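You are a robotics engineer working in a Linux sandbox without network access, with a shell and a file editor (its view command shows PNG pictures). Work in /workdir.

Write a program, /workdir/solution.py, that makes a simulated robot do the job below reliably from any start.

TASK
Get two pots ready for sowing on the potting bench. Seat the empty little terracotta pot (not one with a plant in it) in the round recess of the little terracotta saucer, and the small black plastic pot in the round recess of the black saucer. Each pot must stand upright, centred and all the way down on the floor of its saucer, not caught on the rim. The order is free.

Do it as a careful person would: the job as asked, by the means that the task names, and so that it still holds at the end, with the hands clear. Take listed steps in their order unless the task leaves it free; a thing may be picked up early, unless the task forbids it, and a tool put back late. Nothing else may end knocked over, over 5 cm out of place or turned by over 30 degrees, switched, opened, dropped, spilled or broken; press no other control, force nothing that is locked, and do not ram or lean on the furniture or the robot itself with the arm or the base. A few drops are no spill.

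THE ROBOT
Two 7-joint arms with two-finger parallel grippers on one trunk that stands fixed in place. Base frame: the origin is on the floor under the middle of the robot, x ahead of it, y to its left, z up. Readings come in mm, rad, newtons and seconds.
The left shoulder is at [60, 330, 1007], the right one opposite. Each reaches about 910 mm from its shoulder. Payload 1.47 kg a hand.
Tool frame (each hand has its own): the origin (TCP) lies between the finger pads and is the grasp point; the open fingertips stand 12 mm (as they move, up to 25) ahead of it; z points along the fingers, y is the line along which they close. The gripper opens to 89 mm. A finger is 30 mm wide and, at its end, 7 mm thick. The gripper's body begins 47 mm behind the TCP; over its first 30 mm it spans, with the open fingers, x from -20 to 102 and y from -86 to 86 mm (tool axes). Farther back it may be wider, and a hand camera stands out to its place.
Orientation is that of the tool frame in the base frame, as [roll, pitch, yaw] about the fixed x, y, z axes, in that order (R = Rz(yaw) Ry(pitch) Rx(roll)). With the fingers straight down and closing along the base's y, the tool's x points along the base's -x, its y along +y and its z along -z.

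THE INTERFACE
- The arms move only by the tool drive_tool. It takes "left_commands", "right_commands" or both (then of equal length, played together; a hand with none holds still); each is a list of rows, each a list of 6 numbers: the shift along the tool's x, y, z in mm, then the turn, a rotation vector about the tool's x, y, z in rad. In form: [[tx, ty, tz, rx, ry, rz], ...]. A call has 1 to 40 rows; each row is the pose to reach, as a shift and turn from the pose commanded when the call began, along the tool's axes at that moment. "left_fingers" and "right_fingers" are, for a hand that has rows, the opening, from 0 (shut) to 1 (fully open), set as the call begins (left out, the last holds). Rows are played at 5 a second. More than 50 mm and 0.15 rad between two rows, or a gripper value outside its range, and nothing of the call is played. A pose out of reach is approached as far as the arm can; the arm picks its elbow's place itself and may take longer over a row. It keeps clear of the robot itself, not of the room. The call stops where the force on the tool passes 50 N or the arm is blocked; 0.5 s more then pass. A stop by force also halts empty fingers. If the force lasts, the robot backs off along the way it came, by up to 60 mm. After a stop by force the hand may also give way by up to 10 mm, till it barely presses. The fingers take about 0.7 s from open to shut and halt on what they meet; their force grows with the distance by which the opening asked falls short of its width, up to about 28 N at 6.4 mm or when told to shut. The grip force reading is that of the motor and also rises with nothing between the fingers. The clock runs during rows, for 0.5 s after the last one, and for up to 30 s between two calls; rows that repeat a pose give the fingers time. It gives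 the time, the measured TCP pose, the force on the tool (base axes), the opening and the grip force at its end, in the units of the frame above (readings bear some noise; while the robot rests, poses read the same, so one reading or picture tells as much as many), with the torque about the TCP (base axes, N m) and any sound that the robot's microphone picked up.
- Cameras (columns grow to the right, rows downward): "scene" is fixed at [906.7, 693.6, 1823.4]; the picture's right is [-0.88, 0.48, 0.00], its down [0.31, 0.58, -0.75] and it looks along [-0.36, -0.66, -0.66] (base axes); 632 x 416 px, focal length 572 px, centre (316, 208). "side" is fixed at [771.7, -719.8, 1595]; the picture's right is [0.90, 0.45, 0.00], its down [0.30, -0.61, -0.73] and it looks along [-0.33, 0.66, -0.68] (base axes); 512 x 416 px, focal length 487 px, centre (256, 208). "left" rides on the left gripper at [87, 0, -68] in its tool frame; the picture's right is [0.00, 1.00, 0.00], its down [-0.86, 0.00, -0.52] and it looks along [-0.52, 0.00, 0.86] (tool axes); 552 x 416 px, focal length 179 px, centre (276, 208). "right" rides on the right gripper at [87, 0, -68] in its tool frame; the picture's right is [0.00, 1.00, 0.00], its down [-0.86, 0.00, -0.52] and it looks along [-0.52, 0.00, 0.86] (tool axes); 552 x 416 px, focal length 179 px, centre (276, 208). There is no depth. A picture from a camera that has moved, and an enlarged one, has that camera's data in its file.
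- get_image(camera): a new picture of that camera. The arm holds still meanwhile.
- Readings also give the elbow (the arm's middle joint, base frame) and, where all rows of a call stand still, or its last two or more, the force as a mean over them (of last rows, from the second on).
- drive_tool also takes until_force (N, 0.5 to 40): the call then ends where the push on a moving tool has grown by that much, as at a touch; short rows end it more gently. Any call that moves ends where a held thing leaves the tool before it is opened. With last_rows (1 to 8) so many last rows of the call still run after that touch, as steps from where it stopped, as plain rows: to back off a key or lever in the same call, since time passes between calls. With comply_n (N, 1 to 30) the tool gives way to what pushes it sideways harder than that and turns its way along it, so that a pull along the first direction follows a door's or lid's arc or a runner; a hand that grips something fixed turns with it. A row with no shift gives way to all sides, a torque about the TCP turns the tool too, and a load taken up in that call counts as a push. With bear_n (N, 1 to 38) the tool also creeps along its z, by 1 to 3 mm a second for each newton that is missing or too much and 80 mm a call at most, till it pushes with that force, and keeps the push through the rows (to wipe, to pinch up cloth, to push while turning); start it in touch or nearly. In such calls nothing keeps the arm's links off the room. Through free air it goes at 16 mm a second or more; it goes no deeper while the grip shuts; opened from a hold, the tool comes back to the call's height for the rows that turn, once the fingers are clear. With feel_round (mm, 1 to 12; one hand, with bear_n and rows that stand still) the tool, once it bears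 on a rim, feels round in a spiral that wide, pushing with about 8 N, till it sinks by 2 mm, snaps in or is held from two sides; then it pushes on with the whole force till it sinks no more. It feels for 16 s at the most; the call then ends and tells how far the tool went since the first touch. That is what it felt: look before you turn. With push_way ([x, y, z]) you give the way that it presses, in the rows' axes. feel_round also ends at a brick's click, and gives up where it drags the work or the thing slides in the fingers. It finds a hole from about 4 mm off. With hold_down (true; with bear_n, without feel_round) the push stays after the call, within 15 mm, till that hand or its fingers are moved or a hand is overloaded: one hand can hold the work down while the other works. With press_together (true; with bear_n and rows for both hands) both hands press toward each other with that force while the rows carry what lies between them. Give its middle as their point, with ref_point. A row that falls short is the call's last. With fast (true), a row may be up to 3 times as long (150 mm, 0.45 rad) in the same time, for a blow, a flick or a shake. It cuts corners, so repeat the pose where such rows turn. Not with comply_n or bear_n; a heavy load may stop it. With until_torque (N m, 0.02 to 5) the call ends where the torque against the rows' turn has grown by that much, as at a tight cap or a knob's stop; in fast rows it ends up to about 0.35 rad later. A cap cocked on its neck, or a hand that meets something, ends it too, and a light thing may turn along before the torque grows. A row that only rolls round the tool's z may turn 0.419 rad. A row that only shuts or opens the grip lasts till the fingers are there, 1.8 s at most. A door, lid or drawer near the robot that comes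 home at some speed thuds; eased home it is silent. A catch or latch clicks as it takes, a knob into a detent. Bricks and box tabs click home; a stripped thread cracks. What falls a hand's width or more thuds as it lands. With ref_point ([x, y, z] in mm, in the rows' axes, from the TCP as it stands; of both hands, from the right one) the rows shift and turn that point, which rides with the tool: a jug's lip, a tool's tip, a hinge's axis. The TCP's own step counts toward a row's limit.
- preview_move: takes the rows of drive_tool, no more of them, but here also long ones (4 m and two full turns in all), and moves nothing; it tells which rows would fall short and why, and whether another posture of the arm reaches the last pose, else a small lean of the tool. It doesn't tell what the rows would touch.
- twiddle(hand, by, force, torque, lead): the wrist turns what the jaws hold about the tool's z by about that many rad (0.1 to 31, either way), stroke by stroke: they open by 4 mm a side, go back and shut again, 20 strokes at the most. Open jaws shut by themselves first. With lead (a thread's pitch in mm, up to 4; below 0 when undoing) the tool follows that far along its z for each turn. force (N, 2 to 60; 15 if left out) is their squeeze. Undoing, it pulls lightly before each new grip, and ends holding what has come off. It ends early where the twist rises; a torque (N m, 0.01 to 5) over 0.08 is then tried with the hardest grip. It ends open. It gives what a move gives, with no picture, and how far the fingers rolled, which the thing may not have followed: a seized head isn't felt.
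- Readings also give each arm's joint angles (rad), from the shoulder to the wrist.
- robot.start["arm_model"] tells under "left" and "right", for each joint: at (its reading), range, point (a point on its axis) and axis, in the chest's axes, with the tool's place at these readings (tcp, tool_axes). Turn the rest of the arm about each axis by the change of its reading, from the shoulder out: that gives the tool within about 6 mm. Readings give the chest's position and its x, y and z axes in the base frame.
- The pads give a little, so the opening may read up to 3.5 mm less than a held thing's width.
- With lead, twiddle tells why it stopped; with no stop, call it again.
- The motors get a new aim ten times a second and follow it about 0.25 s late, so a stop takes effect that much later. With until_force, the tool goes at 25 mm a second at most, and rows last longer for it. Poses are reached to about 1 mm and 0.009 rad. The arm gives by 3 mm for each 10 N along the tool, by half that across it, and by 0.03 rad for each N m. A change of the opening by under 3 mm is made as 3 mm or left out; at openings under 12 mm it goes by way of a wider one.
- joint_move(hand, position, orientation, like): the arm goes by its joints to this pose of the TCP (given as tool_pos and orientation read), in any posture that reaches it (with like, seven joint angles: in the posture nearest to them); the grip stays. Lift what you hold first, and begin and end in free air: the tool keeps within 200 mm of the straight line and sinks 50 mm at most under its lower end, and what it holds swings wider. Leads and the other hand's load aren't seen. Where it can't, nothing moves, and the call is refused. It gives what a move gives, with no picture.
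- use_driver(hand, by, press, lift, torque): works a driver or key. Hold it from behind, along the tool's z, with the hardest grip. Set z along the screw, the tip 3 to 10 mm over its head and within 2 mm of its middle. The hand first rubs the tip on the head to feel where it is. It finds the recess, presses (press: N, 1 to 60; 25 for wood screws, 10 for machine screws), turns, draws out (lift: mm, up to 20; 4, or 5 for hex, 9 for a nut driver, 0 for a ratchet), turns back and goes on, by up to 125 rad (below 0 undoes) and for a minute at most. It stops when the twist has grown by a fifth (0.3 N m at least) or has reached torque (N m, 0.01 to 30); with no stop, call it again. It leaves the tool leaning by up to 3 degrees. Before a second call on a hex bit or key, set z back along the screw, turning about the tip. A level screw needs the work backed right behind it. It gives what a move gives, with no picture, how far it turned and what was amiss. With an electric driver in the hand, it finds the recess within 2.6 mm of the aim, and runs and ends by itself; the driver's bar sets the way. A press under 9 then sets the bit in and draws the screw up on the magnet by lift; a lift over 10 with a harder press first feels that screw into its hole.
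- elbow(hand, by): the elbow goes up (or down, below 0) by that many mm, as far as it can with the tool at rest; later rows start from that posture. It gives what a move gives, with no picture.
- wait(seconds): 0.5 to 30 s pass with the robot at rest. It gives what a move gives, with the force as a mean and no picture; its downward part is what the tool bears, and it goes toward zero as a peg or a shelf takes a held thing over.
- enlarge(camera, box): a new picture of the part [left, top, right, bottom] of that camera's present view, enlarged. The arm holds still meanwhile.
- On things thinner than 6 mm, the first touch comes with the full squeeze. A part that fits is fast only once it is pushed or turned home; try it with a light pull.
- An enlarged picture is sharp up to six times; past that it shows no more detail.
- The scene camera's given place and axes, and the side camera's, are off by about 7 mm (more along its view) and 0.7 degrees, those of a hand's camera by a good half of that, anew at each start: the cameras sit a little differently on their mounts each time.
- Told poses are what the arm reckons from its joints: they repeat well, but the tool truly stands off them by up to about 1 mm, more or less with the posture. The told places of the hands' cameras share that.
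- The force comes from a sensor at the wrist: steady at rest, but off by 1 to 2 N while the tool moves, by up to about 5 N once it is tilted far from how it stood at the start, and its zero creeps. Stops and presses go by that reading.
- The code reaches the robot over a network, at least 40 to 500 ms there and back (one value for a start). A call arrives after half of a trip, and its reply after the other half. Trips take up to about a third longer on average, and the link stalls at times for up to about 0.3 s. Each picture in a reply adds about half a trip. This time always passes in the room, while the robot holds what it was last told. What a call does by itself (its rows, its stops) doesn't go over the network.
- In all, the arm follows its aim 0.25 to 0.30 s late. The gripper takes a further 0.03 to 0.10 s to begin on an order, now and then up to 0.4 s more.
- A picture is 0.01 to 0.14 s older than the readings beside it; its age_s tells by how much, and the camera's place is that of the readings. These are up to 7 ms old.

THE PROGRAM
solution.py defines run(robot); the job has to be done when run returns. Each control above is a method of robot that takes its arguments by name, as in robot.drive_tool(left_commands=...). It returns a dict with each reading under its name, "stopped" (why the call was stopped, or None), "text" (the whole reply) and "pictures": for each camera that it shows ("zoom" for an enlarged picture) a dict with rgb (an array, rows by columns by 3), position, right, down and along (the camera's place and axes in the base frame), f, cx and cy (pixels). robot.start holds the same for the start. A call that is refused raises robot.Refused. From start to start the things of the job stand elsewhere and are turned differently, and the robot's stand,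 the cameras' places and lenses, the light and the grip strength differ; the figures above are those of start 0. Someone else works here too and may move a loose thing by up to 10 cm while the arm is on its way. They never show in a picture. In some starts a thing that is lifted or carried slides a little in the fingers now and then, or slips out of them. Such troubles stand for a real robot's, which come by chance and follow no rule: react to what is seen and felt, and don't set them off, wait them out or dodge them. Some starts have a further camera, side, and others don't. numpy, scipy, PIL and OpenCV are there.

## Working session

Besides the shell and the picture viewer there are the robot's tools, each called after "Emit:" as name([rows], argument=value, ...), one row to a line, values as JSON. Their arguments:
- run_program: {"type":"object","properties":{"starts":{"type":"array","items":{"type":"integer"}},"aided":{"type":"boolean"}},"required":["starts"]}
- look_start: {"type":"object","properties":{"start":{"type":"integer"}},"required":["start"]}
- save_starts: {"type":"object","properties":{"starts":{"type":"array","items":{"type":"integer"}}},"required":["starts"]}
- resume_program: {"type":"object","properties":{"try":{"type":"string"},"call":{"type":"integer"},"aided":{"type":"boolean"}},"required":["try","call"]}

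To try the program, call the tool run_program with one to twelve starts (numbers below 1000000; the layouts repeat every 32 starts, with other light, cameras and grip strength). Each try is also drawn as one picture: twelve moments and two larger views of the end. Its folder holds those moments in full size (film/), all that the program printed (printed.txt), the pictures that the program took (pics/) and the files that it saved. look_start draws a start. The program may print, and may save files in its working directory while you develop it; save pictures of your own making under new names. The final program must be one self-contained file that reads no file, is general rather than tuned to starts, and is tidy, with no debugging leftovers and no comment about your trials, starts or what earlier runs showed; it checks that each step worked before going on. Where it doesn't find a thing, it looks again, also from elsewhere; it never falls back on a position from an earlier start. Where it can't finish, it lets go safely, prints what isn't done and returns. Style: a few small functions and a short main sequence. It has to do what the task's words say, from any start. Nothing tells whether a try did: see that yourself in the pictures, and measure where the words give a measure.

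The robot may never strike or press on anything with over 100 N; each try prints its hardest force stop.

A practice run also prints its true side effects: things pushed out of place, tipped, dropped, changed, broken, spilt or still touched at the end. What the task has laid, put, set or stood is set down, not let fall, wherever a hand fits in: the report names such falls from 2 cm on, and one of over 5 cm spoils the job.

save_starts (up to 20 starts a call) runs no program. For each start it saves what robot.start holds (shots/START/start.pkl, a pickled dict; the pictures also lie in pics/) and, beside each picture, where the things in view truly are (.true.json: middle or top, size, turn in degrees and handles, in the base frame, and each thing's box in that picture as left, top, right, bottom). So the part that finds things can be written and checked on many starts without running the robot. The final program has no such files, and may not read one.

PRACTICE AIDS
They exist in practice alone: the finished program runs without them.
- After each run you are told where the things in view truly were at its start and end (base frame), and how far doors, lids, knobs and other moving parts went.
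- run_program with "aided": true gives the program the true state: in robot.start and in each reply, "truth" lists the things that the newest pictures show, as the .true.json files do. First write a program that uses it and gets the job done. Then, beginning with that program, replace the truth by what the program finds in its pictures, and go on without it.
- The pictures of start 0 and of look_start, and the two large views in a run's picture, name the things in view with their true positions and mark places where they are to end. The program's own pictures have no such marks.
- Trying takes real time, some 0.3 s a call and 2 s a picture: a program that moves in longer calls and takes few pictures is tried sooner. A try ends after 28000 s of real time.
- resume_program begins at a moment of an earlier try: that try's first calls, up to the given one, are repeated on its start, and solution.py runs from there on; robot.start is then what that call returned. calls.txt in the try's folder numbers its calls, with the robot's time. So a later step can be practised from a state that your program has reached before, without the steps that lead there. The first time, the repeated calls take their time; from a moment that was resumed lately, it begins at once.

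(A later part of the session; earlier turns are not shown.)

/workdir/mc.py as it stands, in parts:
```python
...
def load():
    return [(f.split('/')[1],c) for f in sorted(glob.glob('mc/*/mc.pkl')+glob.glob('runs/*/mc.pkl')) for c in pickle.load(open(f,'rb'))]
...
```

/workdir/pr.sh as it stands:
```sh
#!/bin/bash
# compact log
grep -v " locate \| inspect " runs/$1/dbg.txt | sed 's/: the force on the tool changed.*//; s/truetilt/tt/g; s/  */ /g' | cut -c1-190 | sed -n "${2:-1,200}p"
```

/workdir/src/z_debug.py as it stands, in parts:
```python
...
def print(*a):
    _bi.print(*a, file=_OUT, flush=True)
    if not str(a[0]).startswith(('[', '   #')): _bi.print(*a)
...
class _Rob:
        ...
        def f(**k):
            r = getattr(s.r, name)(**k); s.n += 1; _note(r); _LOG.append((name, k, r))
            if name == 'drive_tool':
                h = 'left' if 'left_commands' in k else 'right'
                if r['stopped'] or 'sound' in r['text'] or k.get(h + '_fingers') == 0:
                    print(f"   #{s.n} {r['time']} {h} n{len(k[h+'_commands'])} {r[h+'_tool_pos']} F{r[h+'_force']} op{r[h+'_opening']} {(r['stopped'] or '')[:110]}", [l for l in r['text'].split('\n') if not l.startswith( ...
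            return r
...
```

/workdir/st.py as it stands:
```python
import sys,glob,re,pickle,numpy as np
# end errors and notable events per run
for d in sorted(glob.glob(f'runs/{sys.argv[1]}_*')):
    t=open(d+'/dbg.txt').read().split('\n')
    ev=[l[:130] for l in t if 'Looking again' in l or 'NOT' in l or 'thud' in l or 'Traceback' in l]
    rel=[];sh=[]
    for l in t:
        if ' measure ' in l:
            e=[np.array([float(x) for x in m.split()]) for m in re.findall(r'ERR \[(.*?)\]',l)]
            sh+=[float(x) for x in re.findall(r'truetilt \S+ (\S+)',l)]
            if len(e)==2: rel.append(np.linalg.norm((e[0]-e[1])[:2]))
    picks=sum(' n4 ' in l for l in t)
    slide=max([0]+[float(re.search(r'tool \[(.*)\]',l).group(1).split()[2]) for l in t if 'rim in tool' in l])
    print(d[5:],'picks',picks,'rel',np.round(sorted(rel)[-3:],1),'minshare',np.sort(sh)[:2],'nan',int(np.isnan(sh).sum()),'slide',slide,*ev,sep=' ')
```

Emit:
run_program(starts=[36,40,51,100,104,200,301,419,1001,2002,3013,5003], aided=true)

```text
start 36: the program ran to its end; ended at 86 s after 60 calls; force stops 0; side effects: none; picture: runs/011_start36/film.png
truly, at the start (base frame, mm): little clay pot middle [686.0, 90.0, 930.0], turned -51.0 degrees; clay saucer top [591.0, -221.0, 886.0], turned -77.0 degrees; small plastic plant pot middle [778.0, -282.0, 928.0], turned 122.0 degrees; black saucer top [826.0, -69.0, 884.0], turned -179.0 degrees; little clay saucer middle [591.0, -221.0, 890.0], turned -77.0 degrees; scrubbing brush middle [599.0, 553.0, 922.0], turned -70.0 degrees; white measuring bowl middle [600.0, 340.0, 906.0], turned 0.0 degrees
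truly, at the end (base frame, mm): little clay pot middle [592.0, -222.0, 936.0], turned -67.0 degrees; clay saucer top [591.0, -221.0, 886.0], turned -77.0 degrees; small plastic plant pot middle [827.0, -71.0, 932.0], turned 141.0 degrees; black saucer top [826.0, -69.0, 884.0], turned -179.0 degrees; scrubbing brush middle [599.0, 553.0, 922.0], turned -70.0 degrees
truly, parts that move: plant food pump slides from 0 (shut) to 13 (open) mm: -0 at the start, -0 to -0 on the way, -0 at the end
The clay pot is seated in the clay saucer.
The black pot is seated in the black saucer.

start 40: the program ran to its end; ended at 102 s after 66 calls; force stops 0; side effects: none; picture: runs/011_start40/film.png
truly, at the start (base frame, mm): little clay pot middle [762.0, 30.0, 930.0], turned -177.0 degrees; clay saucer top [527.0, -375.0, 886.0], turned -108.0 degrees; small plastic plant pot middle [822.0, -308.0, 928.0], turned -6.0 degrees; black saucer top [832.0, -105.0, 884.0], turned 90.0 degrees; scrubbing brush middle [599.0, 553.0, 922.0], turned -70.0 degrees; little clay saucer middle [527.0, -375.0, 890.0], turned -108.0 degrees; white measuring bowl middle [600.0, 340.0, 906.0], turned 0.0 degrees
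truly, at the end (base frame, mm): little clay pot middle [527.0, -375.0, 936.0], turned 171.0 degrees; clay saucer top [527.0, -375.0, 886.0], turned -108.0 degrees; small plastic plant pot middle [832.0, -105.0, 932.0], turned -17.0 degrees; black saucer top [832.0, -105.0, 884.0], turned 90.0 degrees; little clay saucer middle [527.0, -375.0, 890.0], turned -108.0 degrees; scrubbing brush middle [599.0, 553.0, 922.0], turned -70.0 degrees
truly, parts that move: plant food pump slides from 0 (shut) to 13 (open) mm: -0 at the start, -0 to -0 on the way, -0 at the end; left potting bench drawer slides from 0 (shut) to 385 (open) mm: 0 at the start, 0 to 0 on the way, 0 at the end
The clay pot is seated in the clay saucer.
The black pot is seated in the black saucer.

start 51: the program ran to its end; ended at 96 s after 60 calls; force stops 0; side effects: none; picture: runs/011_start51/film.png
truly, at the start (base frame, mm): little clay pot middle [640.0, 159.0, 930.0], turned -29.0 degrees; clay saucer top [606.0, -220.0, 886.0], turned -41.0 degrees; small plastic plant pot middle [821.0, -288.0, 928.0], turned -14.0 degrees; black saucer top [537.0, -62.0, 884.0], turned -93.0 degrees; scrubbing brush middle [599.0, 553.0, 922.0], turned -70.0 degrees; black saucer middle [537.0, -62.0, 890.0], turned -93.0 degrees; white measuring bowl middle [600.0, 340.0, 906.0], turned 0.0 degrees; little clay saucer middle [606.0, -220.0, 890.0], turned -41.0 degrees
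truly, at the end (base frame, mm): little clay pot middle [608.0, -223.0, 936.0], turned -9.0 degrees; clay saucer top [606.0, -220.0, 886.0], turned -41.0 degrees; small plastic plant pot middle [537.0, -62.0, 932.0], turned 54.0 degrees; black saucer top [537.0, -62.0, 884.0], turned -93.0 degrees; scrubbing brush middle [599.0, 553.0, 922.0], turned -70.0 degrees
truly, parts that move: right potting bench drawer slides from 0 (shut) to 385 (open) mm: 0 at the start, 0 to 0 on the way, 0 at the end; left potting bench drawer slides from 0 (shut) to 385 (open) mm: 0 at the start, 0 to 0 on the way, 0 at the end; plant food pump slides from 0 (shut) to 13 (open) mm: -0 at the start, -0 to -0 on the way, -0 at the end
The clay pot is seated in the clay saucer.
The black pot is seated in the black saucer.

start 100: the program ran to its end; ended at 88 s after 63 calls; force stops 0; side effects: none; picture: runs/011_start100/film.png
truly, at the start (base frame, mm): little clay pot middle [686.0, 90.0, 930.0], turned -51.0 degrees; clay saucer top [591.0, -221.0, 886.0], turned -77.0 degrees; small plastic plant pot middle [778.0, -282.0, 928.0], turned 122.0 degrees; black saucer top [826.0, -69.0, 884.0], turned -179.0 degrees; scrubbing brush middle [599.0, 553.0, 922.0], turned -70.0 degrees; little clay saucer middle [591.0, -221.0, 890.0], turned -77.0 degrees; white measuring bowl middle [600.0, 340.0, 906.0], turned 0.0 degrees
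truly, at the end (base frame, mm): little clay pot middle [592.0, -221.0, 936.0], turned -93.0 degrees; clay saucer top [591.0, -221.0, 886.0], turned -77.0 degrees; small plastic plant pot middle [827.0, -70.0, 932.0], turned 148.0 degrees; black saucer top [826.0, -69.0, 884.0], turned -179.0 degrees; scrubbing brush middle [599.0, 553.0, 922.0], turned -70.0 degrees
truly, parts that move: left potting bench drawer slides from 0 (shut) to 385 (open) mm: 0 at the start, 0 to 0 on the way, 0 at the end; plant food pump slides from 0 (shut) to 13 (open) mm: -0 at the start, -0 to -0 on the way, -0 at the end
The clay pot is seated in the clay saucer.
The black pot is seated in the black saucer.

start 104: the program ran to its end; ended at 87 s after 61 calls; force stops 0; side effects: none; picture: runs/011_start104/film.png
truly, at the start (base frame, mm): little clay pot middle [762.0, 30.0, 930.0], turned -177.0 degrees; clay saucer top [527.0, -375.0, 886.0], turned -108.0 degrees; small plastic plant pot middle [822.0, -308.0, 928.0], turned -6.0 degrees; black saucer top [832.0, -105.0, 884.0], turned 90.0 degrees; little clay saucer middle [527.0, -375.0, 890.0], turned -108.0 degrees; white measuring bowl middle [600.0, 340.0, 906.0], turned 0.0 degrees
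truly, at the end (base frame, mm): little clay pot middle [527.0, -375.0, 936.0], turned -174.0 degrees; clay saucer top [527.0, -375.0, 886.0], turned -108.0 degrees; small plastic plant pot middle [833.0, -104.0, 932.0], turned -13.0 degrees; black saucer top [832.0, -105.0, 884.0], turned 90.0 degrees; little clay saucer middle [527.0, -375.0, 890.0], turned -108.0 degrees; scrubbing brush middle [599.0, 553.0, 922.0], turned -70.0 degrees
truly, parts that move: plant food pump slides from 0 (shut) to 13 (open) mm: -0 at the start, -0 to -0 on the way, -0 at the end; left potting bench drawer slides from 0 (shut) to 385 (open) mm: 0 at the start, 0 to 0 on the way, 0 at the end; right potting bench drawer slides from 0 (shut) to 385 (open) mm: 0 at the start, 0 to 0 on the way, 0 at the end
The clay pot is seated in the clay saucer.
The black pot is seated in the black saucer.

start 200: the program ran to its end; ended at 87 s after 58 calls; force stops 0; side effects: none; picture: runs/011_start200/film.png
truly, at the start (base frame, mm): little clay pot middle [762.0, 30.0, 930.0], turned -177.0 degrees; clay saucer top [527.0, -375.0, 886.0], turned -108.0 degrees; small plastic plant pot middle [822.0, -308.0, 928.0], turned -6.0 degrees; black saucer top [832.0, -105.0, 884.0], turned 90.0 degrees; white measuring bowl middle [600.0, 340.0, 906.0], turned 0.0 degrees; little clay saucer middle [527.0, -375.0, 890.0], turned -108.0 degrees
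truly, at the end (base frame, mm): little clay pot middle [527.0, -375.0, 936.0], turned -144.0 degrees; clay saucer top [527.0, -375.0, 886.0], turned -108.0 degrees; small plastic plant pot middle [832.0, -103.0, 932.0], turned 19.0 degrees; black saucer top [832.0, -105.0, 884.0], turned 90.0 degrees; little clay saucer middle [527.0, -375.0, 890.0], turned -108.0 degrees; scrubbing brush middle [599.0, 553.0, 922.0], turned -70.0 degrees
truly, parts that move: plant food pump slides from 0 (shut) to 13 (open) mm: -0 at the start, -0 to -0 on the way, -0 at the end; left potting bench drawer slides from 0 (shut) to 385 (open) mm: 0 at the start, 0 to 0 on the way, 0 at the end; right potting bench drawer slides from 0 (shut) to 385 (open) mm: 0 at the start, 0 to 0 on the way, 0 at the end
The clay pot is seated in the clay saucer.
The black pot is seated in the black saucer.

start 301: the program ran to its end; ended at 101 s after 58 calls; force stops 0; side effects: none; picture: runs/011_start301/film.png
truly, at the start (base frame, mm): little clay pot middle [548.0, 604.0, 930.0], turned -159.0 degrees; clay saucer top [593.0, 353.0, 886.0], turned -13.0 degrees; small plastic plant pot middle [819.0, 416.0, 928.0], turned 64.0 degrees; black saucer top [354.0, 403.0, 884.0], turned -123.0 degrees; black saucer middle [354.0, 403.0, 890.0], turned -123.0 degrees; yellow bowl of vinegar middle [462.0, 787.0, 910.0], turned 45.0 degrees; white measuring bowl middle [149.0, 700.0, 906.0], turned 45.0 degrees; little clay saucer middle [593.0, 353.0, 890.0], turned -13.0 degrees; plant food pump middle [499.0, 923.0, 1114.0], slid to -0.0 (shut 0.0, open 13.0); funnel middle [660.0, 759.0, 942.0], turned -45.0 degrees; left potting bench drawer middle [281.0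, 695.0, 741.0], slid to 0.0 (shut 0.0, open 385.0); red cup of grit middle [226.0, 891.0, 935.0], turned 45.0 degrees
truly, at the end (base frame, mm): little clay pot middle [594.0, 353.0, 936.0], turned 170.0 degrees; clay saucer top [593.0, 353.0, 886.0], turned -13.0 degrees; small plastic plant pot middle [353.0, 404.0, 932.0], turned -49.0 degrees; black saucer top [354.0, 403.0, 884.0], turned -123.0 degrees; black saucer middle [354.0, 403.0, 890.0], turned -123.0 degrees; white measuring bowl middle [149.0, 700.0, 906.0], turned 45.0 degrees; yellow bowl of vinegar middle [462.0, 787.0, 910.0], turned 45.0 degrees
truly, parts that move: plant food pump slides from 0 (shut) to 13 (open) mm: -0 at the start, -0 to -0 on the way, -0 at the end; left potting bench drawer slides from 0 (shut) to 385 (open) mm: 0 at the start, 0 to 0 on the way, 0 at the end; right potting bench drawer slides from 0 (shut) to 385 (open) mm: 0 at the start, 0 to 0 on the way, 0 at the end
The clay pot is seated in the clay saucer.
The black pot is seated in the black saucer.

start 419: the program ran to its end; ended at 161 s after 93 calls; force stops 0; side effects: none; picture: runs/011_start419/film.png
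truly, at the start (base frame, mm): little clay pot middle [546.0, 69.0, 930.0], turned 114.0 degrees; clay saucer top [672.0, -314.0, 886.0], turned -26.0 degrees; small plastic plant pot middle [763.0, -45.0, 928.0], turned -72.0 degrees; black saucer top [574.0, -122.0, 884.0], turned 55.0 degrees; black saucer middle [574.0, -122.0, 890.0], turned 55.0 degrees; white measuring bowl middle [600.0, 340.0, 906.0], turned 0.0 degrees
truly, at the end (base frame, mm): little clay pot middle [670.0, -315.0, 936.0], turned 47.0 degrees; clay saucer top [671.0, -314.0, 886.0], turned -26.0 degrees; small plastic plant pot middle [574.0, -122.0, 932.0], turned -19.0 degrees; black saucer top [574.0, -122.0, 884.0], turned 55.0 degrees; scrubbing brush middle [599.0, 553.0, 922.0], turned -70.0 degrees
truly, parts that move: left potting bench drawer slides from 0 (shut) to 385 (open) mm: 0 at the start, 0 to 0 on the way, 0 at the end; right potting bench drawer slides from 0 (shut) to 385 (open) mm: 0 at the start, 0 to 0 on the way, 0 at the end; plant food pump slides from 0 (shut) to 13 (open) mm: -0 at the start, -0 to -0 on the way, -0 at the end
The clay pot is seated in the clay saucer.
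The black pot is seated in the black saucer.

start 1001: the program ran to its end; ended at 97 s after 58 calls; force stops 0; side effects: none; picture: runs/011_start1001/film.png
truly, at the start (base frame, mm): little clay pot middle [532.0, 234.0, 930.0], turned 75.0 degrees; clay saucer top [779.0, -301.0, 886.0], turned 49.0 degrees; small plastic plant pot middle [717.0, -27.0, 928.0], turned 20.0 degrees; black saucer top [528.0, 4.0, 884.0], turned 9.0 degrees; black saucer middle [528.0, 4.0, 890.0], turned 9.0 degrees; white measuring bowl middle [600.0, 390.0, 906.0], turned 0.0 degrees
truly, at the end (base frame, mm): little clay pot middle [778.0, -301.0, 936.0], turned 46.0 degrees; clay saucer top [779.0, -301.0, 886.0], turned 49.0 degrees; small plastic plant pot middle [527.0, 5.0, 932.0], turned 20.0 degrees; black saucer top [528.0, 4.0, 884.0], turned 9.0 degrees; scrubbing brush middle [599.0, 603.0, 922.0], turned -70.0 degrees; white measuring bowl middle [600.0, 390.0, 906.0], turned 0.0 degrees
truly, parts that move: right potting bench drawer slides from 0 (shut) to 385 (open) mm: 0 at the start, 0 to 0 on the way, 0 at the end; left potting bench drawer slides from 0 (shut) to 385 (open) mm: 0 at the start, 0 to 0 on the way, 0 at the end
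The clay pot is seated in the clay saucer.
The black pot is seated in the black saucer.

start 2002: the program ran to its end; ended at 164 s after 98 calls; force stops 0; side effects: none; picture: runs/011_start2002/film.png
truly, at the start (base frame, mm): little clay pot middle [581.0, -78.0, 930.0], turned 176.0 degrees; clay saucer top [539.0, -417.0, 886.0], turned 138.0 degrees; small plastic plant pot middle [757.0, -248.0, 928.0], turned -89.0 degrees; black saucer top [736.0, -100.0, 884.0], turned 123.0 degrees; little clay saucer middle [539.0, -417.0, 890.0], turned 138.0 degrees; white measuring bowl middle [600.0, 290.0, 906.0], turned 0.0 degrees; black saucer middle [736.0, -100.0, 890.0], turned 123.0 degrees; yellow bowl of vinegar middle [800.0, 160.0, 910.0], turned 0.0 degrees
truly, at the end (base frame, mm): little clay pot middle [539.0, -417.0, 936.0], turned 157.0 degrees; clay saucer top [539.0, -417.0, 886.0], turned 138.0 degrees; small plastic plant pot middle [735.0, -101.0, 932.0], turned -81.0 degrees; black saucer top [736.0, -100.0, 884.0], turned 123.0 degrees; little clay saucer middle [539.0, -417.0, 890.0], turned 138.0 degrees; scrubbing brush middle [599.0, 503.0, 922.0], turned -70.0 degrees
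truly, parts that move: left potting bench drawer slides from 0 (shut) to 385 (open) mm: 0 at the start, 0 to 0 on the way, 0 at the end; right potting bench drawer slides from 0 (shut) to 385 (open) mm: 0 at the start, 0 to 0 on the way, 0 at the end; plant food pump slides from 0 (shut) to 13 (open) mm: -0 at the start, -0 to -0 on the way, -0 at the end
Looking again: the clay pot is not in front of the fingers
The clay pot is seated in the clay saucer.
The black pot is seated in the black saucer.

start 3013: the program ran to its end; ended at 80 s after 60 calls; force stops 0; side effects: none; picture: runs/011_start3013/film.png
truly, at the start (base frame, mm): little clay pot middle [522.0, 177.0, 930.0], turned -116.0 degrees; clay saucer top [576.0, -350.0, 886.0], turned 67.0 degrees; small plastic plant pot middle [764.0, -106.0, 928.0], turned 31.0 degrees; black saucer top [526.0, -149.0, 884.0], turned -10.0 degrees; scrubbing brush middle [599.0, 553.0, 922.0], turned -70.0 degrees; black saucer middle [526.0, -149.0, 890.0], turned -10.0 degrees; white measuring bowl middle [600.0, 340.0, 906.0], turned 0.0 degrees; little clay saucer middle [576.0, -350.0, 890.0], turned 67.0 degrees
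truly, at the end (base frame, mm): little clay pot middle [576.0, -350.0, 936.0], turned -146.0 degrees; clay saucer top [576.0, -350.0, 886.0], turned 67.0 degrees; small plastic plant pot middle [526.0, -148.0, 932.0], turned 0.0 degrees; black saucer top [526.0, -149.0, 884.0], turned -10.0 degrees; scrubbing brush middle [599.0, 553.0, 922.0], turned -70.0 degrees; little clay saucer middle [576.0, -350.0, 890.0], turned 67.0 degrees
truly, parts that move: plant food pump slides from 0 (shut) to 13 (open) mm: -0 at the start, -0 to -0 on the way, -0 at the end; right potting bench drawer slides from 0 (shut) to 385 (open) mm: 0 at the start, 0 to 0 on the way, 0 at the end; left potting bench drawer slides from 0 (shut) to 385 (open) mm: 0 at the start, 0 to 0 on the way, 0 at the end
The clay pot is seated in the clay saucer.
The black pot is seated in the black saucer.

start 5003: the program ran to its end; ended at 87 s after 64 calls; force stops 0; side effects: none; picture: runs/011_start5003/film.png
truly, at the start (base frame, mm): little clay pot middle [568.0, 153.0, 930.0], turned -112.0 degrees; clay saucer top [636.0, -346.0, 886.0], turned 1.0 degrees; small plastic plant pot middle [700.0, -185.0, 928.0], turned 174.0 degrees; black saucer top [694.0, -47.0, 884.0], turned 14.0 degrees; little clay saucer middle [636.0, -346.0, 890.0], turned 1.0 degrees; scrubbing brush middle [649.0, 603.0, 922.0], turned -70.0 degrees; black saucer middle [694.0, -47.0, 890.0], turned 14.0 degrees; white measuring bowl middle [650.0, 390.0, 906.0], turned 0.0 degrees
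truly, at the end (base frame, mm): little clay pot middle [637.0, -345.0, 936.0], turned -155.0 degrees; clay saucer top [636.0, -346.0, 886.0], turned 1.0 degrees; small plastic plant pot middle [694.0, -47.0, 932.0], turned 175.0 degrees; black saucer top [694.0, -47.0, 884.0], turned 14.0 degrees
truly, parts that move: right potting bench drawer slides from 0 (shut) to 385 (open) mm: 0 at the start, 0 to 0 on the way, 0 at the end; left potting bench drawer slides from 0 (shut) to 385 (open) mm: 0 at the start, 0 to 0 on the way, 0 at the end; plant food pump slides from 0 (shut) to 13 (open) mm: -0 at the start, -0 to -0 on the way, -0 at the end
Looking again: the right arm did not get there: out of reach
The clay pot is seated in the clay saucer.
The black pot is seated in the black saucer.
```

```bash
cd /workdir && python st.py 011 | cut -c1-200; python - <<'E'
import pickle,glob
print([ (f.split('/')[1][9:],'side' in pickle.load(open(f,'rb'))[0][2]['pictures']) for f in glob.glob('runs/011_*/log.pkl')])
E
./pr.sh 011_start419 | grep -v "is_seated.*False off .* -[46]\.\?[0-9]* *\]" | cut -c1-165 | head -22; echo; grep -B6 -A3 "out of reach" runs/011_start5003/dbg.txt | sed 's/truetilt/tt/g; s/  */ /g' | cut -c1-150; echo; ./pr.sh 011_start51 | tail -13 | head -8 | cut -c1-165
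```

```text
011_start100 picks 2 rel [0.9 1.1 1.1] minshare [0.78 0.79] nan 0 slide 3.4
011_start1001 picks 2 rel [0.8 0.9 1.6] minshare [0.93 0.94] nan 0 slide 3.5
011_start104 picks 2 rel [1.5 1.6 1.9] minshare [0.77 0.78] nan 0 slide 2.3
011_start200 picks 2 rel [0.8 1.7 2.1] minshare [0.72 0.76] nan 0 slide 0.2
011_start2002 picks 3 rel [1.5 2.1 3.3] minshare [0.04 0.84] nan 0 slide 3.4 Looking again: the clay pot is not in front of the fingers
011_start301 picks 2 rel [1.1 1.1 2. ] minshare [0.81 0.83] nan 0 slide 4.5
011_start3013 picks 2 rel [0.7 0.7 0.8] minshare [0.91 0.91] nan 0 slide 3.1
011_start36 picks 2 rel [1.3 1.4 1.5] minshare [0.78 0.78] nan 0 slide 3.6
011_start40 picks 2 rel [0.9 1.  1.1] minshare [0.73 0.76] nan 0 slide 6.3
011_start419 picks 3 rel [7.1 9.8 9.9] minshare [0.65 0.69] nan 0 slide 9.2
011_start5003 picks 2 rel [1.2 1.3 1.3] minshare [0.88 0.89] nan 0 slide 3.7 Looking again: the right arm did not get there: out of reach
011_start51 picks 2 rel [2.  2.3 2.7] minshare [0.74 0.84] nan 0 slide 4.3
[('40', True), ('2002', True), ('104', True), ('3013', True), ('419', True), ('1001', True), ('301', True), ('100', True), ('51', True), ('200', True), ('36', True), ('5003', True)]
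[0] make_plan clay pot right direct True cost 0.4 posture [501.1 -1.7] pitch 0
[5] is_seated clay pot False off [-122.4 380.2 -5.9]
[7] measure clay pot [545.7 70.1 879.9] tilt 0.1 ERR [-0.2 1. 0.4] tt 0 0.92
[9] measure clay pot [545.9 69.8 879.8] tilt 0.1 ERR [-0.1 0.7 0.3] tt 0 0.89
 #11 28.4 right n4 [510.2, 32.8, 974.3] F[-0.1, 0.6, 1.0] op12.1 
[14] measure clay pot [543.7 67.7 914.7] tilt 1.4 ERR [-0.1 1.1 0.2] tt 2 0.99
[17] measure clay pot [ 676.8 -312.1 909.1] tilt 1.7 ERR [ 7.3 -2.5 -5.4] tt 1 0.77 | clay saucer [ 673.2 -312.8 880. ] tilt 0.0 ERR [1.2 1.2 0. ] tt 0 0.86
[20] measure clay pot [ 674.5 -313.4 895.6] tilt 0.4 ERR [ 7.2 -2.3 -4.9] tt 2 0.81 | clay saucer [ 673.2 -313.1 880. ] tilt 0.0 ERR [ 1.2 0.9 -0. ] tt 0 0.94
 #22 47.0 right n15 [618.8, -296.2, 983.1] F[-0.1, 0.0, -1.9] op11.7 stopped in row 11 (right hand)
[26] measure clay pot [ 665.5 -310.9 886. ] tilt 0.2 ERR [ 1.6 -1.1 0.5] tt 0 1.00 | clay saucer [ 668. -306.9 880. ] tilt 0.0 ERR [-4. 7.1 0. ] tt 0 0.77
[26] is_seated clay pot False off [-2.5 -4. -0. ]
[26] make_plan clay pot right direct True cost -0.6 posture [488. -1.2] pitch 0
[30] measure clay pot [ 664.8 -309.8 886. ] tilt 0.2 ERR [0.8 0. 0.5] tt 0 0.99 | clay saucer [ 673.2 -312.9 880. ] tilt 0.0 ERR [1.2 1.1 0. ] tt 0 0.99
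[30] is_seated clay pot False off [-8.5 3.1 0. ]
[32] measure clay pot [ 664.1 -309.4 885.7] tilt 0.2 ERR [0.2 0.4 0.2] tt 0 0.99
[34] measure clay pot [ 664.2 -309.7 885.7] tilt 0.1 ERR [0.2 0.3 0.2] tt 0 0.92
 #36 66.9 right n4 [614.5, -297.2, 980.2] F[-0.2, 0.0, 0.4] op12.1 
[39] measure clay pot [ 662.1 -307.7 914.4] tilt 1.4 ERR [ 1. 1.5 -0.1] tt 2 0.97
[42] measure clay pot [ 673.6 -312.8 915.9] tilt 0.3 ERR [ 1.5 0.9 -0.6] tt 0 0.96 | clay saucer [ 672.3 -312.4 880. ] tilt 0.0 ERR [1.3 1.5 0. ] tt 0 1.00
[45] measure clay pot [ 673. -311.8 894.8] tilt 0.3 ERR [ 0.8 1. -0.7] tt 1 0.99 | clay saucer [ 672.2 -312.8 880. ] tilt 0.0 ERR [1.2 1.2 0. ] tt 0 1.00
 #47 80.8 right n15 [622.4, -301.2, 981.0] F[-0.2, 0.1, -1.3] op11.7 stopped in row 8 (right hand)
[51] measure clay pot [ 671. -314. 886.] tilt 0.2 ERR [1. 0.8 0.5] tt 0 1.00 | clay saucer [ 672.4 -312.8 880. ] tilt 0.0 ERR [ 1.4 1.2 -0. ] tt 0 1.00

[19] measure black pot [694.7 -48.1 892.8] tilt 0.8 ERR [-0.1 0.4 -0.2] tt 1 0.91 | black saucer [694.6 -47.1 879.9] tilt 0.0 ERR [ 0.6 -0.1 -0.1] tt 
[19] inspect True rim in tool [ 0.5 49.6 -1.8]
 #21 29.5 right n15 [647.4, -61.4, 971.3] F[0.0, 0.0, 0.5] op10.4 stopped in row 9 (right hand): the force on the tool changed by as much as was asked
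[25] measure black pot [694.4 -47.2 883.9] tilt 0.0 ERR [ 0.4 -0.2 -0.1] tt 0 0.88 | black saucer [694.2 -47.3 880. ] tilt 0.0 ERR [ 0.2 -0.3 -0. ] tt
[25] is_seated black pot True off [ 0.2 0.1 -0.1]
[25] make_plan clay pot right direct True cost 0.5 posture [569.6 -1.6] pitch 0
Looking again: the right arm did not get there: out of reach
[32] measure black pot [695.3 -51.6 884. ] tilt 0.1 ERR [ 1.2 -4.6 0. ] tt 0 0.91 | black saucer [694.9 -51.7 880. ] tilt 0.0 ERR [ 0.9 -4.7 -0. ] tt 
[32] is_seated black pot True off [0.3 0. 0. ]
[32] locate clay pot near [571 150] -> [570.6 144.9 880. ] tilt 0.1 ERR [ 2.6 -8.2 0.5] tt 0 [0.95, 0.84, 0.56]

[37] measure clay pot [645.1 159.8 915.7] tilt 3.1 ERR [ 2.6 -1.2 -1.8] tt 3 1.00
[40] measure clay pot [ 600.6 -215.6 913.1] tilt 3.6 ERR [ 2. -0.7 -2.5] tt 4 1.00 | clay saucer [ 609.4 -220.6 880. ] tilt 0.0 ERR [ 3.4 -0.6 -0. ] tt 0 0.99
[43] measure clay pot [ 606.6 -219.8 918.9] tilt 0.7 ERR [ 0.1 -0.1 0.4] tt 1 1.00 | clay saucer [ 606.7 -222.7 879.9] tilt 0.0 ERR [ 0.7 -2.7 -0.1] tt 0 0.99
[46] measure clay pot [ 603.8 -222.2 895.2] tilt 1.0 ERR [-2.4 -0.5 1.7] tt 1 0.99 | clay saucer [ 605.1 -222.3 879.9] tilt 0.0 ERR [-0.9 -2.3 -0.1] tt 0 1.00
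 #48 76.3 right n15 [559.3, -237.0, 980.9] F[0.2, -0.2, -1.6] op12.0 stopped in row 7 (right hand)
[52] measure clay pot [ 607.5 -223.3 885.9] tilt 0.1 ERR [-0.4 -0.2 0.4] tt 0 1.00 | clay saucer [ 606.3 -221.9 879.9] tilt 0.0 ERR [ 0.3 -1.9 -0.1] tt 0 1.00
[52] is_seated clay pot True off [ 1.2 -1.4 -0.1]
[59] measure clay pot [ 611.1 -221.9 886.1] tilt 0.2 ERR [3.1 1.3 0.6] tt 0 0.99 | clay saucer [ 609.9 -220.5 880. ] tilt 0.0 ERR [ 3.9 -0.5 -0. ] tt 0 1.00
```

```bash
cd /workdir && ls && wc -l src/*.py && cat build.sh && cat src/a_vision.py
```

```text
build.sh
cl.py
col.py
core.py
core_bak.py
data.py
ds.py
ev.py
mc
mc.py
mont.py
old
ov.py
pics
pr.sh
rep.py
replay.py
runs
shape1.py
shots
show.py
solution.py
src
st.py
start0
summ.py
t1.py
t_fing.py
t_floor.py
t_fp.py
t_leaf.py
t_like.py
t_mc.py
t_mc2.py
t_mount.py
t_plan.py
t_raw.py
t_reach.py
t_search.py
t_track.py
v
vis0.py
zs.py
zs2.py
zs3.py
  298 src/a_vision.py
  181 src/b_robot.py
  412 src/c_task.py
   61 src/z_debug.py
  952 total
#!/bin/bash
# build.sh [final|debug|noside]
cd /workdir; cat src/a_vision.py src/b_robot.py src/c_task.py > core.py
cp core.py solution.py
if [ "$1" != final ]; then cat src/z_debug.py >> solution.py; [ "$1" = noside ] && echo "_NOSIDE = True" >> solution.py || echo "_NOSIDE = False" >> solution.py; fi
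"""Seat the empty clay pot and the black plastic pot in their saucers.

Things are found by matching their outlines in the pictures. A pot is pinched by its wall, carried
low over the bench, measured in the hand against its saucer and lowered until it touches.
Lengths are in mm, angles in rad, and poses are 4 x 4 matrices in the base frame.
"""
from contextlib import suppress
from dataclasses import dataclass
from itertools import chain, product

import cv2
import numpy as np
from numpy.linalg import inv, norm
from scipy import ndimage, sparse
from scipy.sparse.csgraph import dijkstra
from scipy.spatial.transform import Rotation

BENCH = 880.0               # height of the bench top
WORKSPACE = ((130, -900), (1050, 900))
CARRY = 36.0                # a carried pot's foot above the bench: just over the saucers' rims
CRUISE = BENCH + 260        # an empty hand travels this high where its reach allows
HOVER = 70.0                # how far back from a pinch the hand stops to look
NEAR = 40.0                 # this far above a pinch the fingertips just clear the rim
AJAR = 44.0                 # opening with which the fingers straddle a pot's wall
CENTRED = 2.5               # a seated pot is this near to its saucer's middle
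UNSURE = 0.4                # the match that is granted to what a view cannot show
CONFIRMED = 0.65            # the share of a thing's outline that edges must confirm to find it,
FOLLOWED = 0.5              # and to keep track of it
ASKEW = 0.006               # how far a camera's aim may be off
STANDING = (10, 0.4, 0.003)  # how unsure a guessed pose is: level mm, height mm, tilt rad
LOOSE = (8, 8, 0.15)
ROUNDS = 10
UP = np.array([0.0, 0.0, 1.0])


class Setback(Exception):
    """A step did not work out; the job is taken up again from a fresh look."""


# ---------------------------------------------------------------- geometry

def frame(position=(0, 0, 0), turn=(0, 0, 0)):
    pose = np.eye(4)
    pose[:3, :3] = Rotation.from_rotvec(turn).as_matrix()
    pose[:3, 3] = position
    return pose


def apply(pose, points):
    return points @ pose[:3, :3].T + pose[:3, 3]


def turn_of(pose):
    return Rotation.from_matrix(pose[:3, :3]).as_rotvec()


def tilt_of(pose):
    return np.arccos(np.clip(pose[2, 2], -1, 1))


def standing(pose, height=0.0):
    """Upright at the pose's place, this high above the bench."""
    return frame([*pose[:2, 3], BENCH + height])


def apart(a, b):
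    """Level distance between two poses."""
    return norm(a[:2, 3] - b[:2, 3])


def ramp(value, zero, one):
    return np.clip((value - zero) / (one - zero), 0, 1)


def lathe(*profile):
    """Points of a convex round body, from (radius, height) pairs."""
    angle = np.linspace(0, 2 * np.pi, 96, endpoint=False)
    return np.concatenate([np.c_[r * np.cos(angle), r * np.sin(angle), np.full(96, z)] for r, z in profile])


def slab(*levels):
    """Corners of a convex block, from its (x range, y range, z) sections."""
    return np.array([(x, y, z) for xs, ys, z in levels for x in xs for y in ys], float)


@dataclass(eq=False)
class Shape:
    name: str
    colour: str
    parts: list             # convex point sets; the origin is the middle of the foot
    mouth: tuple = None     # radius and height of the rim's inner edge
    bottom: tuple = None    # radius and height of the floor that shows through the mouth
    wall: tuple = None      # pots: radius and height of the pinch, and the slope of the wall
    floor: float = 0.0      # saucers: height of the floor of the recess

    def at(self, pose):
        return [apply(pose, part) for part in self.parts]

    @property
    def height(self):
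        return max(part[:, 2].max() for part in self.parts)


CLAY_POT = Shape("clay pot", "clay", [lathe((31.8, 0), (33.8, 2), (49, 78)),
                                      lathe((50.3, 75.2), (52.2, 79.2), (55, 97.3), (52.2, 101))],
                 mouth=(49.3, 100.5), wall=(51.0, 94.0, 0.17))
BLACK_POT = Shape("black pot", "black", [lathe((36.5, 0), (37.5, 1.7), (49, 88)),
                                         lathe((50.7, 83), (52, 94.5), (51.3, 96))],
                  mouth=(50.6, 96.0), bottom=(35.6, 2.0), wall=(49.5, 89.0, 0.13))
CLAY_SAUCER = Shape("clay saucer", "clay", [lathe((43, 0), (52, 12)), lathe((57.8, 12.6), (58.3, 19), (57.5, 20))],
                    floor=6.0)
BLACK_SAUCER = Shape("black saucer", "black", [lathe((52.7, 0), (56.8, 19.2), (56, 20))], floor=4.0)
JOBS = {CLAY_POT: CLAY_SAUCER, BLACK_POT: BLACK_SAUCER}
THINGS = (CLAY_POT, BLACK_POT, CLAY_SAUCER, BLACK_SAUCER)

OPEN = 88.8
FINGERTIPS = Shape("fingertips", "black", [slab(((-15, 15), (s * 44.4, s * 51.4), 10.5),
                                                ((-15, 15), (s * 44.4, s * 54.0), -21.5)) for s in (-1, 1)])
HAND_POINTS = np.r_[slab(((-15, 15), (-35, 35), 22), ((-15, 15), (-62, 62), -22), ((-20, 40, 102), (-75, 0, 75), -47))]


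def hand_parts(opening):
    """Generous blocks round the fingers, their links and the gripper's body, in the tool frame."""
    half, tip = opening / 2, 27 - 13 * (opening / OPEN) ** 2
    parts = [slab(((-20, 30), (-86, 86), -47), ((-20, 30), (-86, 86), -60))]
    for s in (-1, 1):
        parts.append(slab(((-17, 17), (s * (half - 2), s * (half + 10)), tip),
                          ((-17, 17), (s * (half - 2), s * (half + 18)), tip - 45)))
        parts.append(slab(((-19, 19), (s * (half - 2), s * (half + 32)), tip - 38),
                          ((-19, 19), (0, s * (half + 45)), -60)))
    return parts


# ---------------------------------------------------------------- seeing

def sample(image, pixels, outside=0.0):
    return ndimage.map_coordinates(image, [pixels[..., 1], pixels[..., 0]], order=1, cval=outside, output=float)


def wood_colour(rgb):
    """The bench's colour in a picture: the median of its brighter, mildly warm pixels."""
    pixels = rgb[::4, ::4].reshape(-1, 3)
    r, g, b = pixels.T
    warm = pixels[(r >= g) & (g > 1.04 * b) & (g > 0.72 * r) & (b > 0.6 * g)]
    warm = warm if len(warm) > 50 else pixels
    r, g, b = np.median(warm[warm[:, 1] >= np.percentile(warm[:, 1], 60)], axis=0)
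    return np.array([max(r, 1.1 * g), g, b])    # red is the first to clip in a bright picture


class View:
    """A picture with its camera, and how much each pixel looks like clay, black plastic, leaf or bench.
    The parts in hand are the robot's own."""

    def __init__(self, picture, shift=0.0, hand=()):
        self.eye = picture["position"] + shift
        self.axes = np.array([picture["right"], picture["down"], picture["along"]])
        self.f, self.centre = picture["f"], np.array([picture["cx"], picture["cy"]]) - 0.5
        rgb = ndimage.gaussian_filter(picture["rgb"].astype(np.float32), (0.6, 0.6, 0)) + 10
        r, g, b = self.colours = np.moveaxis(rgb / wood_colour(rgb), 2, 0)
        red, yellow, light = np.log(r / g), np.log(g / b), self.colours.max(axis=0)
        self.like = {"clay": ramp(red, 0.06, 0.15) * ramp(red, 0.8, 0.6) * ramp(yellow, -0.08, 0.0),
                     "black": ramp(light, 0.6, 0.48) * ramp(abs(red + 0.08), 0.25, 0.17)}
        self.tone = {"clay": self.like["clay"] * ramp(red, -0.15, 0.55),    # graded, so that shadows count less
                     "black": self.like["black"] * ramp(light, 0.6, 0.3)}
        self.hand = self.cover(hand, 3)
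        self.bare = (g > 0.68) & (abs(red + 0.02) < 0.12) & (abs(yellow) < 0.12) & ~self.hand
        self.leafy = (red < -0.22) & (yellow > 0.08)

    def project(self, points):
        local = (points - self.eye) @ self.axes.T
        return self.centre + self.f * local[..., :2] / np.maximum(local[..., 2:], 5.0)

    def hull(self, part):
        return part[cv2.convexHull(self.project(part).astype(np.float32), returnPoints=False)[:, 0]]

    def cover(self, parts, margin=0):
        """Mask of the pixels that these convex parts take up."""
        mask = np.zeros(self.colours.shape[1:], np.uint8)
        for part in parts:
            cv2.fillConvexPoly(mask, np.round(self.project(self.hull(part))).astype(np.int32), 1)
        return cv2.dilate(mask, np.ones((2 * margin + 1,) * 2, np.uint8)) > 0

    def shows_plant(self, pot, pose):
        mouth = self.cover([apply(pose, lathe(pot.mouth))])
        return (self.leafy & mouth).sum() > 0.06 * mouth.sum()

    def outline(self, parts, count=120):
        """Points on the outline of the parts' union, and its outward normals in the picture."""
        found = []
        for part in parts:
            ring = self.hull(part)
            ring = np.r_[ring, ring[:1]]
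            side = np.diff(self.project(ring), axis=0)
            run = np.r_[0, np.cumsum(norm(side, axis=1))]
            at = (np.arange(count) + 0.5) / count * run[-1]
            points = np.stack([np.interp(at, run, ring[:, k]) for k in range(3)], axis=1)
            normal = side[np.searchsorted(run, at) - 1] @ [[0, -1], [1, 0]]
            free = sample(self.cover([p for p in parts if p is not part]), self.project(points)) < 0.5
            found.append(np.c_[points, normal / norm(normal, axis=1, keepdims=True)][free])
        return np.hsplit(np.concatenate(found), [3])

    def edges(self, shape, pose, hidden, span):
        """For the visible points of a thing's outline, mouth and bottom: how far out the real edge lies
        (NaN where none is within span mm), the way of that offset in space, the point, and the mm in a pixel."""
        traces = [(*self.outline(shape.at(pose)), hidden, 0)]
        if shape.mouth:
            mouth = apply(pose, lathe(shape.mouth))
            traces.append((*self.outline([mouth]), self.hand, 1))
            if shape.bottom:
                walled = self.hand | ndimage.maximum_filter(~self.cover([mouth]), 7)
                traces.append((*self.outline([apply(pose, lathe(shape.bottom))], 60), walled, -1))
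        return map(np.concatenate, zip(*(self.trace(*trace, self.tone[shape.colour], span) for trace in traces)))

    def trace(self, points, normal, hidden, lighter, tone, span):
        """Search across a line for its edge: where the tone ends or, inside a thing, where it gets
        lighter (1) or darker (-1) outward."""
        shown = sample(hidden, self.project(points), 1.0) == 0
        points, normal = points[shown], normal[shown]
        slope = np.stack([((self.project(points + e) - self.project(points - e)) * normal).sum(1) / 2
                          for e in np.eye(3)], axis=1)
        scale = norm(slope, axis=1)
        window = np.maximum(span * scale, 2.0)[:, None]
        steps = np.arange(-window.max(initial=2) - 4, window.max(initial=2) + 4, 0.5)
        line = self.project(points)[:, None] + steps[:, None] * normal[:, None]
        colours = np.array([sample(channel, line, np.nan) for channel in self.colours])
        rise = np.nan_to_num(2 * ndimage.gaussian_filter1d(colours, 1.5, order=1))
        inside, outside = (sample(tone, line + k * normal[:, None]) for k in (-2.5, 2.5))
        if lighter:
            change, fitting = np.maximum(lighter * rise.sum(axis=0), 0) / 3 ** 0.5, np.maximum(inside, outside)
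        else:
            change, fitting = norm(rise, axis=0), np.maximum(inside - outside, 0) + 0.1 * inside
        peak = (change >= np.roll(change, 1, axis=1)) & (change > np.roll(change, -1, axis=1)) & (change > 0.015)
        merit = peak * np.sqrt(change) * fitting * ramp(abs(steps) / window, 1.0, 0.4) * (sample(hidden, line, 1.0) == 0)
        rows, best = np.arange(len(points)), merit[:, 1:-1].argmax(axis=1) + 1
        a, b, c = (change[rows, best + k] for k in (-1, 0, 1))
        offset = steps[best] + 0.25 * (c - a) / np.maximum(2 * b - a - c, 1e-9)
        offset[merit[rows, best] < 0.02] = np.nan
        return offset / scale, slope / scale[:, None], points, 1 / scale


def fit(guesses, views, others=(), spans=(12, 8, 5, 3, 2, 2)):
    """Move guessed poses until the things' outlines lie on the edges in the views.

    guesses holds a pose and its slack for each shape. Outline behind or before the other parts is left
    out. Returns for each shape its pose and the best share of its outline that a view confirms, which
    is NaN where no view shows enough of it.
    """
    poses = {shape: pose for shape, (pose, _) in guesses.items()}
    pivots = {shape: apply(pose, UP * shape.height * 0.8) for shape, pose in poses.items()}
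    slacks = {shape: np.repeat(slack, (2, 1, 3)) for shape, (_, slack) in guesses.items()}
    for view in views:      # several views may each be shifted a little, so that they agree
        slacks[view] = np.full(3, ASKEW * norm(view.eye - next(iter(pivots.values()))) if len(views) > 1 else 0.01)
    slack = np.concatenate(list(slacks.values()))
    columns = dict(zip(slacks, np.split(np.arange(len(slack)), np.cumsum([len(s) for s in slacks.values()]))))
    change = np.zeros(len(slack))
    for span in spans:
        blocks = {}
        for view, shape in product(views, guesses):
            drift = frame(change[columns[view]])
            near = [*others, *(part for other in poses if other is not shape for part in other.at(poses[other]))]
            hidden = view.hand | view.cover([apply(drift, part) for part in near], 3)
            offset, way, points, grain = view.edges(shape, drift @ poses[shape], hidden, span)
            jacobian = np.zeros((len(offset), len(slack)))
            jacobian[:, columns[view]] = way
            jacobian[:, columns[shape]] = np.c_[way, np.cross(points - apply(drift, pivots[shape]), way)]
            blocks[view, shape] = jacobian, np.nan_to_num(offset, nan=1e3) + jacobian @ change, np.hypot(0.4, 0.6 * grain)
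        jacobian, target, noise = map(np.concatenate, zip(*blocks.values()))
        for width in (span, span / 2, span / 4, span / 8):
            weight = 0.25 / noise ** 2 / (1 + ((target - jacobian @ change) / np.maximum(noise, width)) ** 2) ** 2
            change = np.linalg.solve(jacobian.T * weight @ jacobian + np.diag(slack ** -2), jacobian.T * weight @ target)
        for shape, (guess, _) in guesses.items():
            shift, turn = np.split(change[columns[shape]], 2)
            poses[shape] = frame(pivots[shape] + shift, turn) @ frame(-pivots[shape]) @ guess
    shares = dict.fromkeys(guesses, np.nan)
    for (_, shape), (jacobian, target, noise) in blocks.items():
        if len(target) >= 30:
            shares[shape] = np.fmax(shares[shape], np.mean(abs(target - jacobian @ change) < 2 * noise))
    return {shape: (poses[shape], shares[shape]) for shape in guesses}


def matches(shape, spots, view, others):
    """How well the shape, standing on each spot, fills its outline in the view: 1 is a match, 0 is none,
    and what the view cannot show counts as UNSURE."""
    body = np.concatenate([part[::6] for part in shape.parts])
    like, hidden = view.like[shape.colour], view.hand | view.cover(others)
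    middle = view.project(spots + body.mean(axis=0))
    score = UNSURE * sample(hidden, middle, 1.0)
    likely = sample(ndimage.uniform_filter(like * ~view.hand, 15), middle) > 0.25
    angle = np.linspace(0, 2 * np.pi, 20, endpoint=False)
    for batch in np.array_split(np.flatnonzero(likely), likely.sum() // 2000 + 1):
        pixels = view.project(spots[batch, None] + body)
        corner = np.take_along_axis(pixels, (pixels @ [np.cos(angle), np.sin(angle)]).argmax(1)[..., None], 1)
        edge = np.concatenate([corner, (corner + np.roll(corner, 1, axis=1)) / 2], axis=1)
        ray = edge - edge.mean(axis=1, keepdims=True)
        inner, outer = edge - 0.12 * ray, edge + 0.12 * ray
        agree = sample(like, inner) * (1 - sample(like, outer)) * (0.7 + 0.3 * sample(view.bare, outer + 0.08 * ray))
        score[batch] = np.where(sample(hidden, outer, 1.0) + sample(hidden, edge, 1.0) > 0, UNSURE, agree).mean(1)
    return score
```

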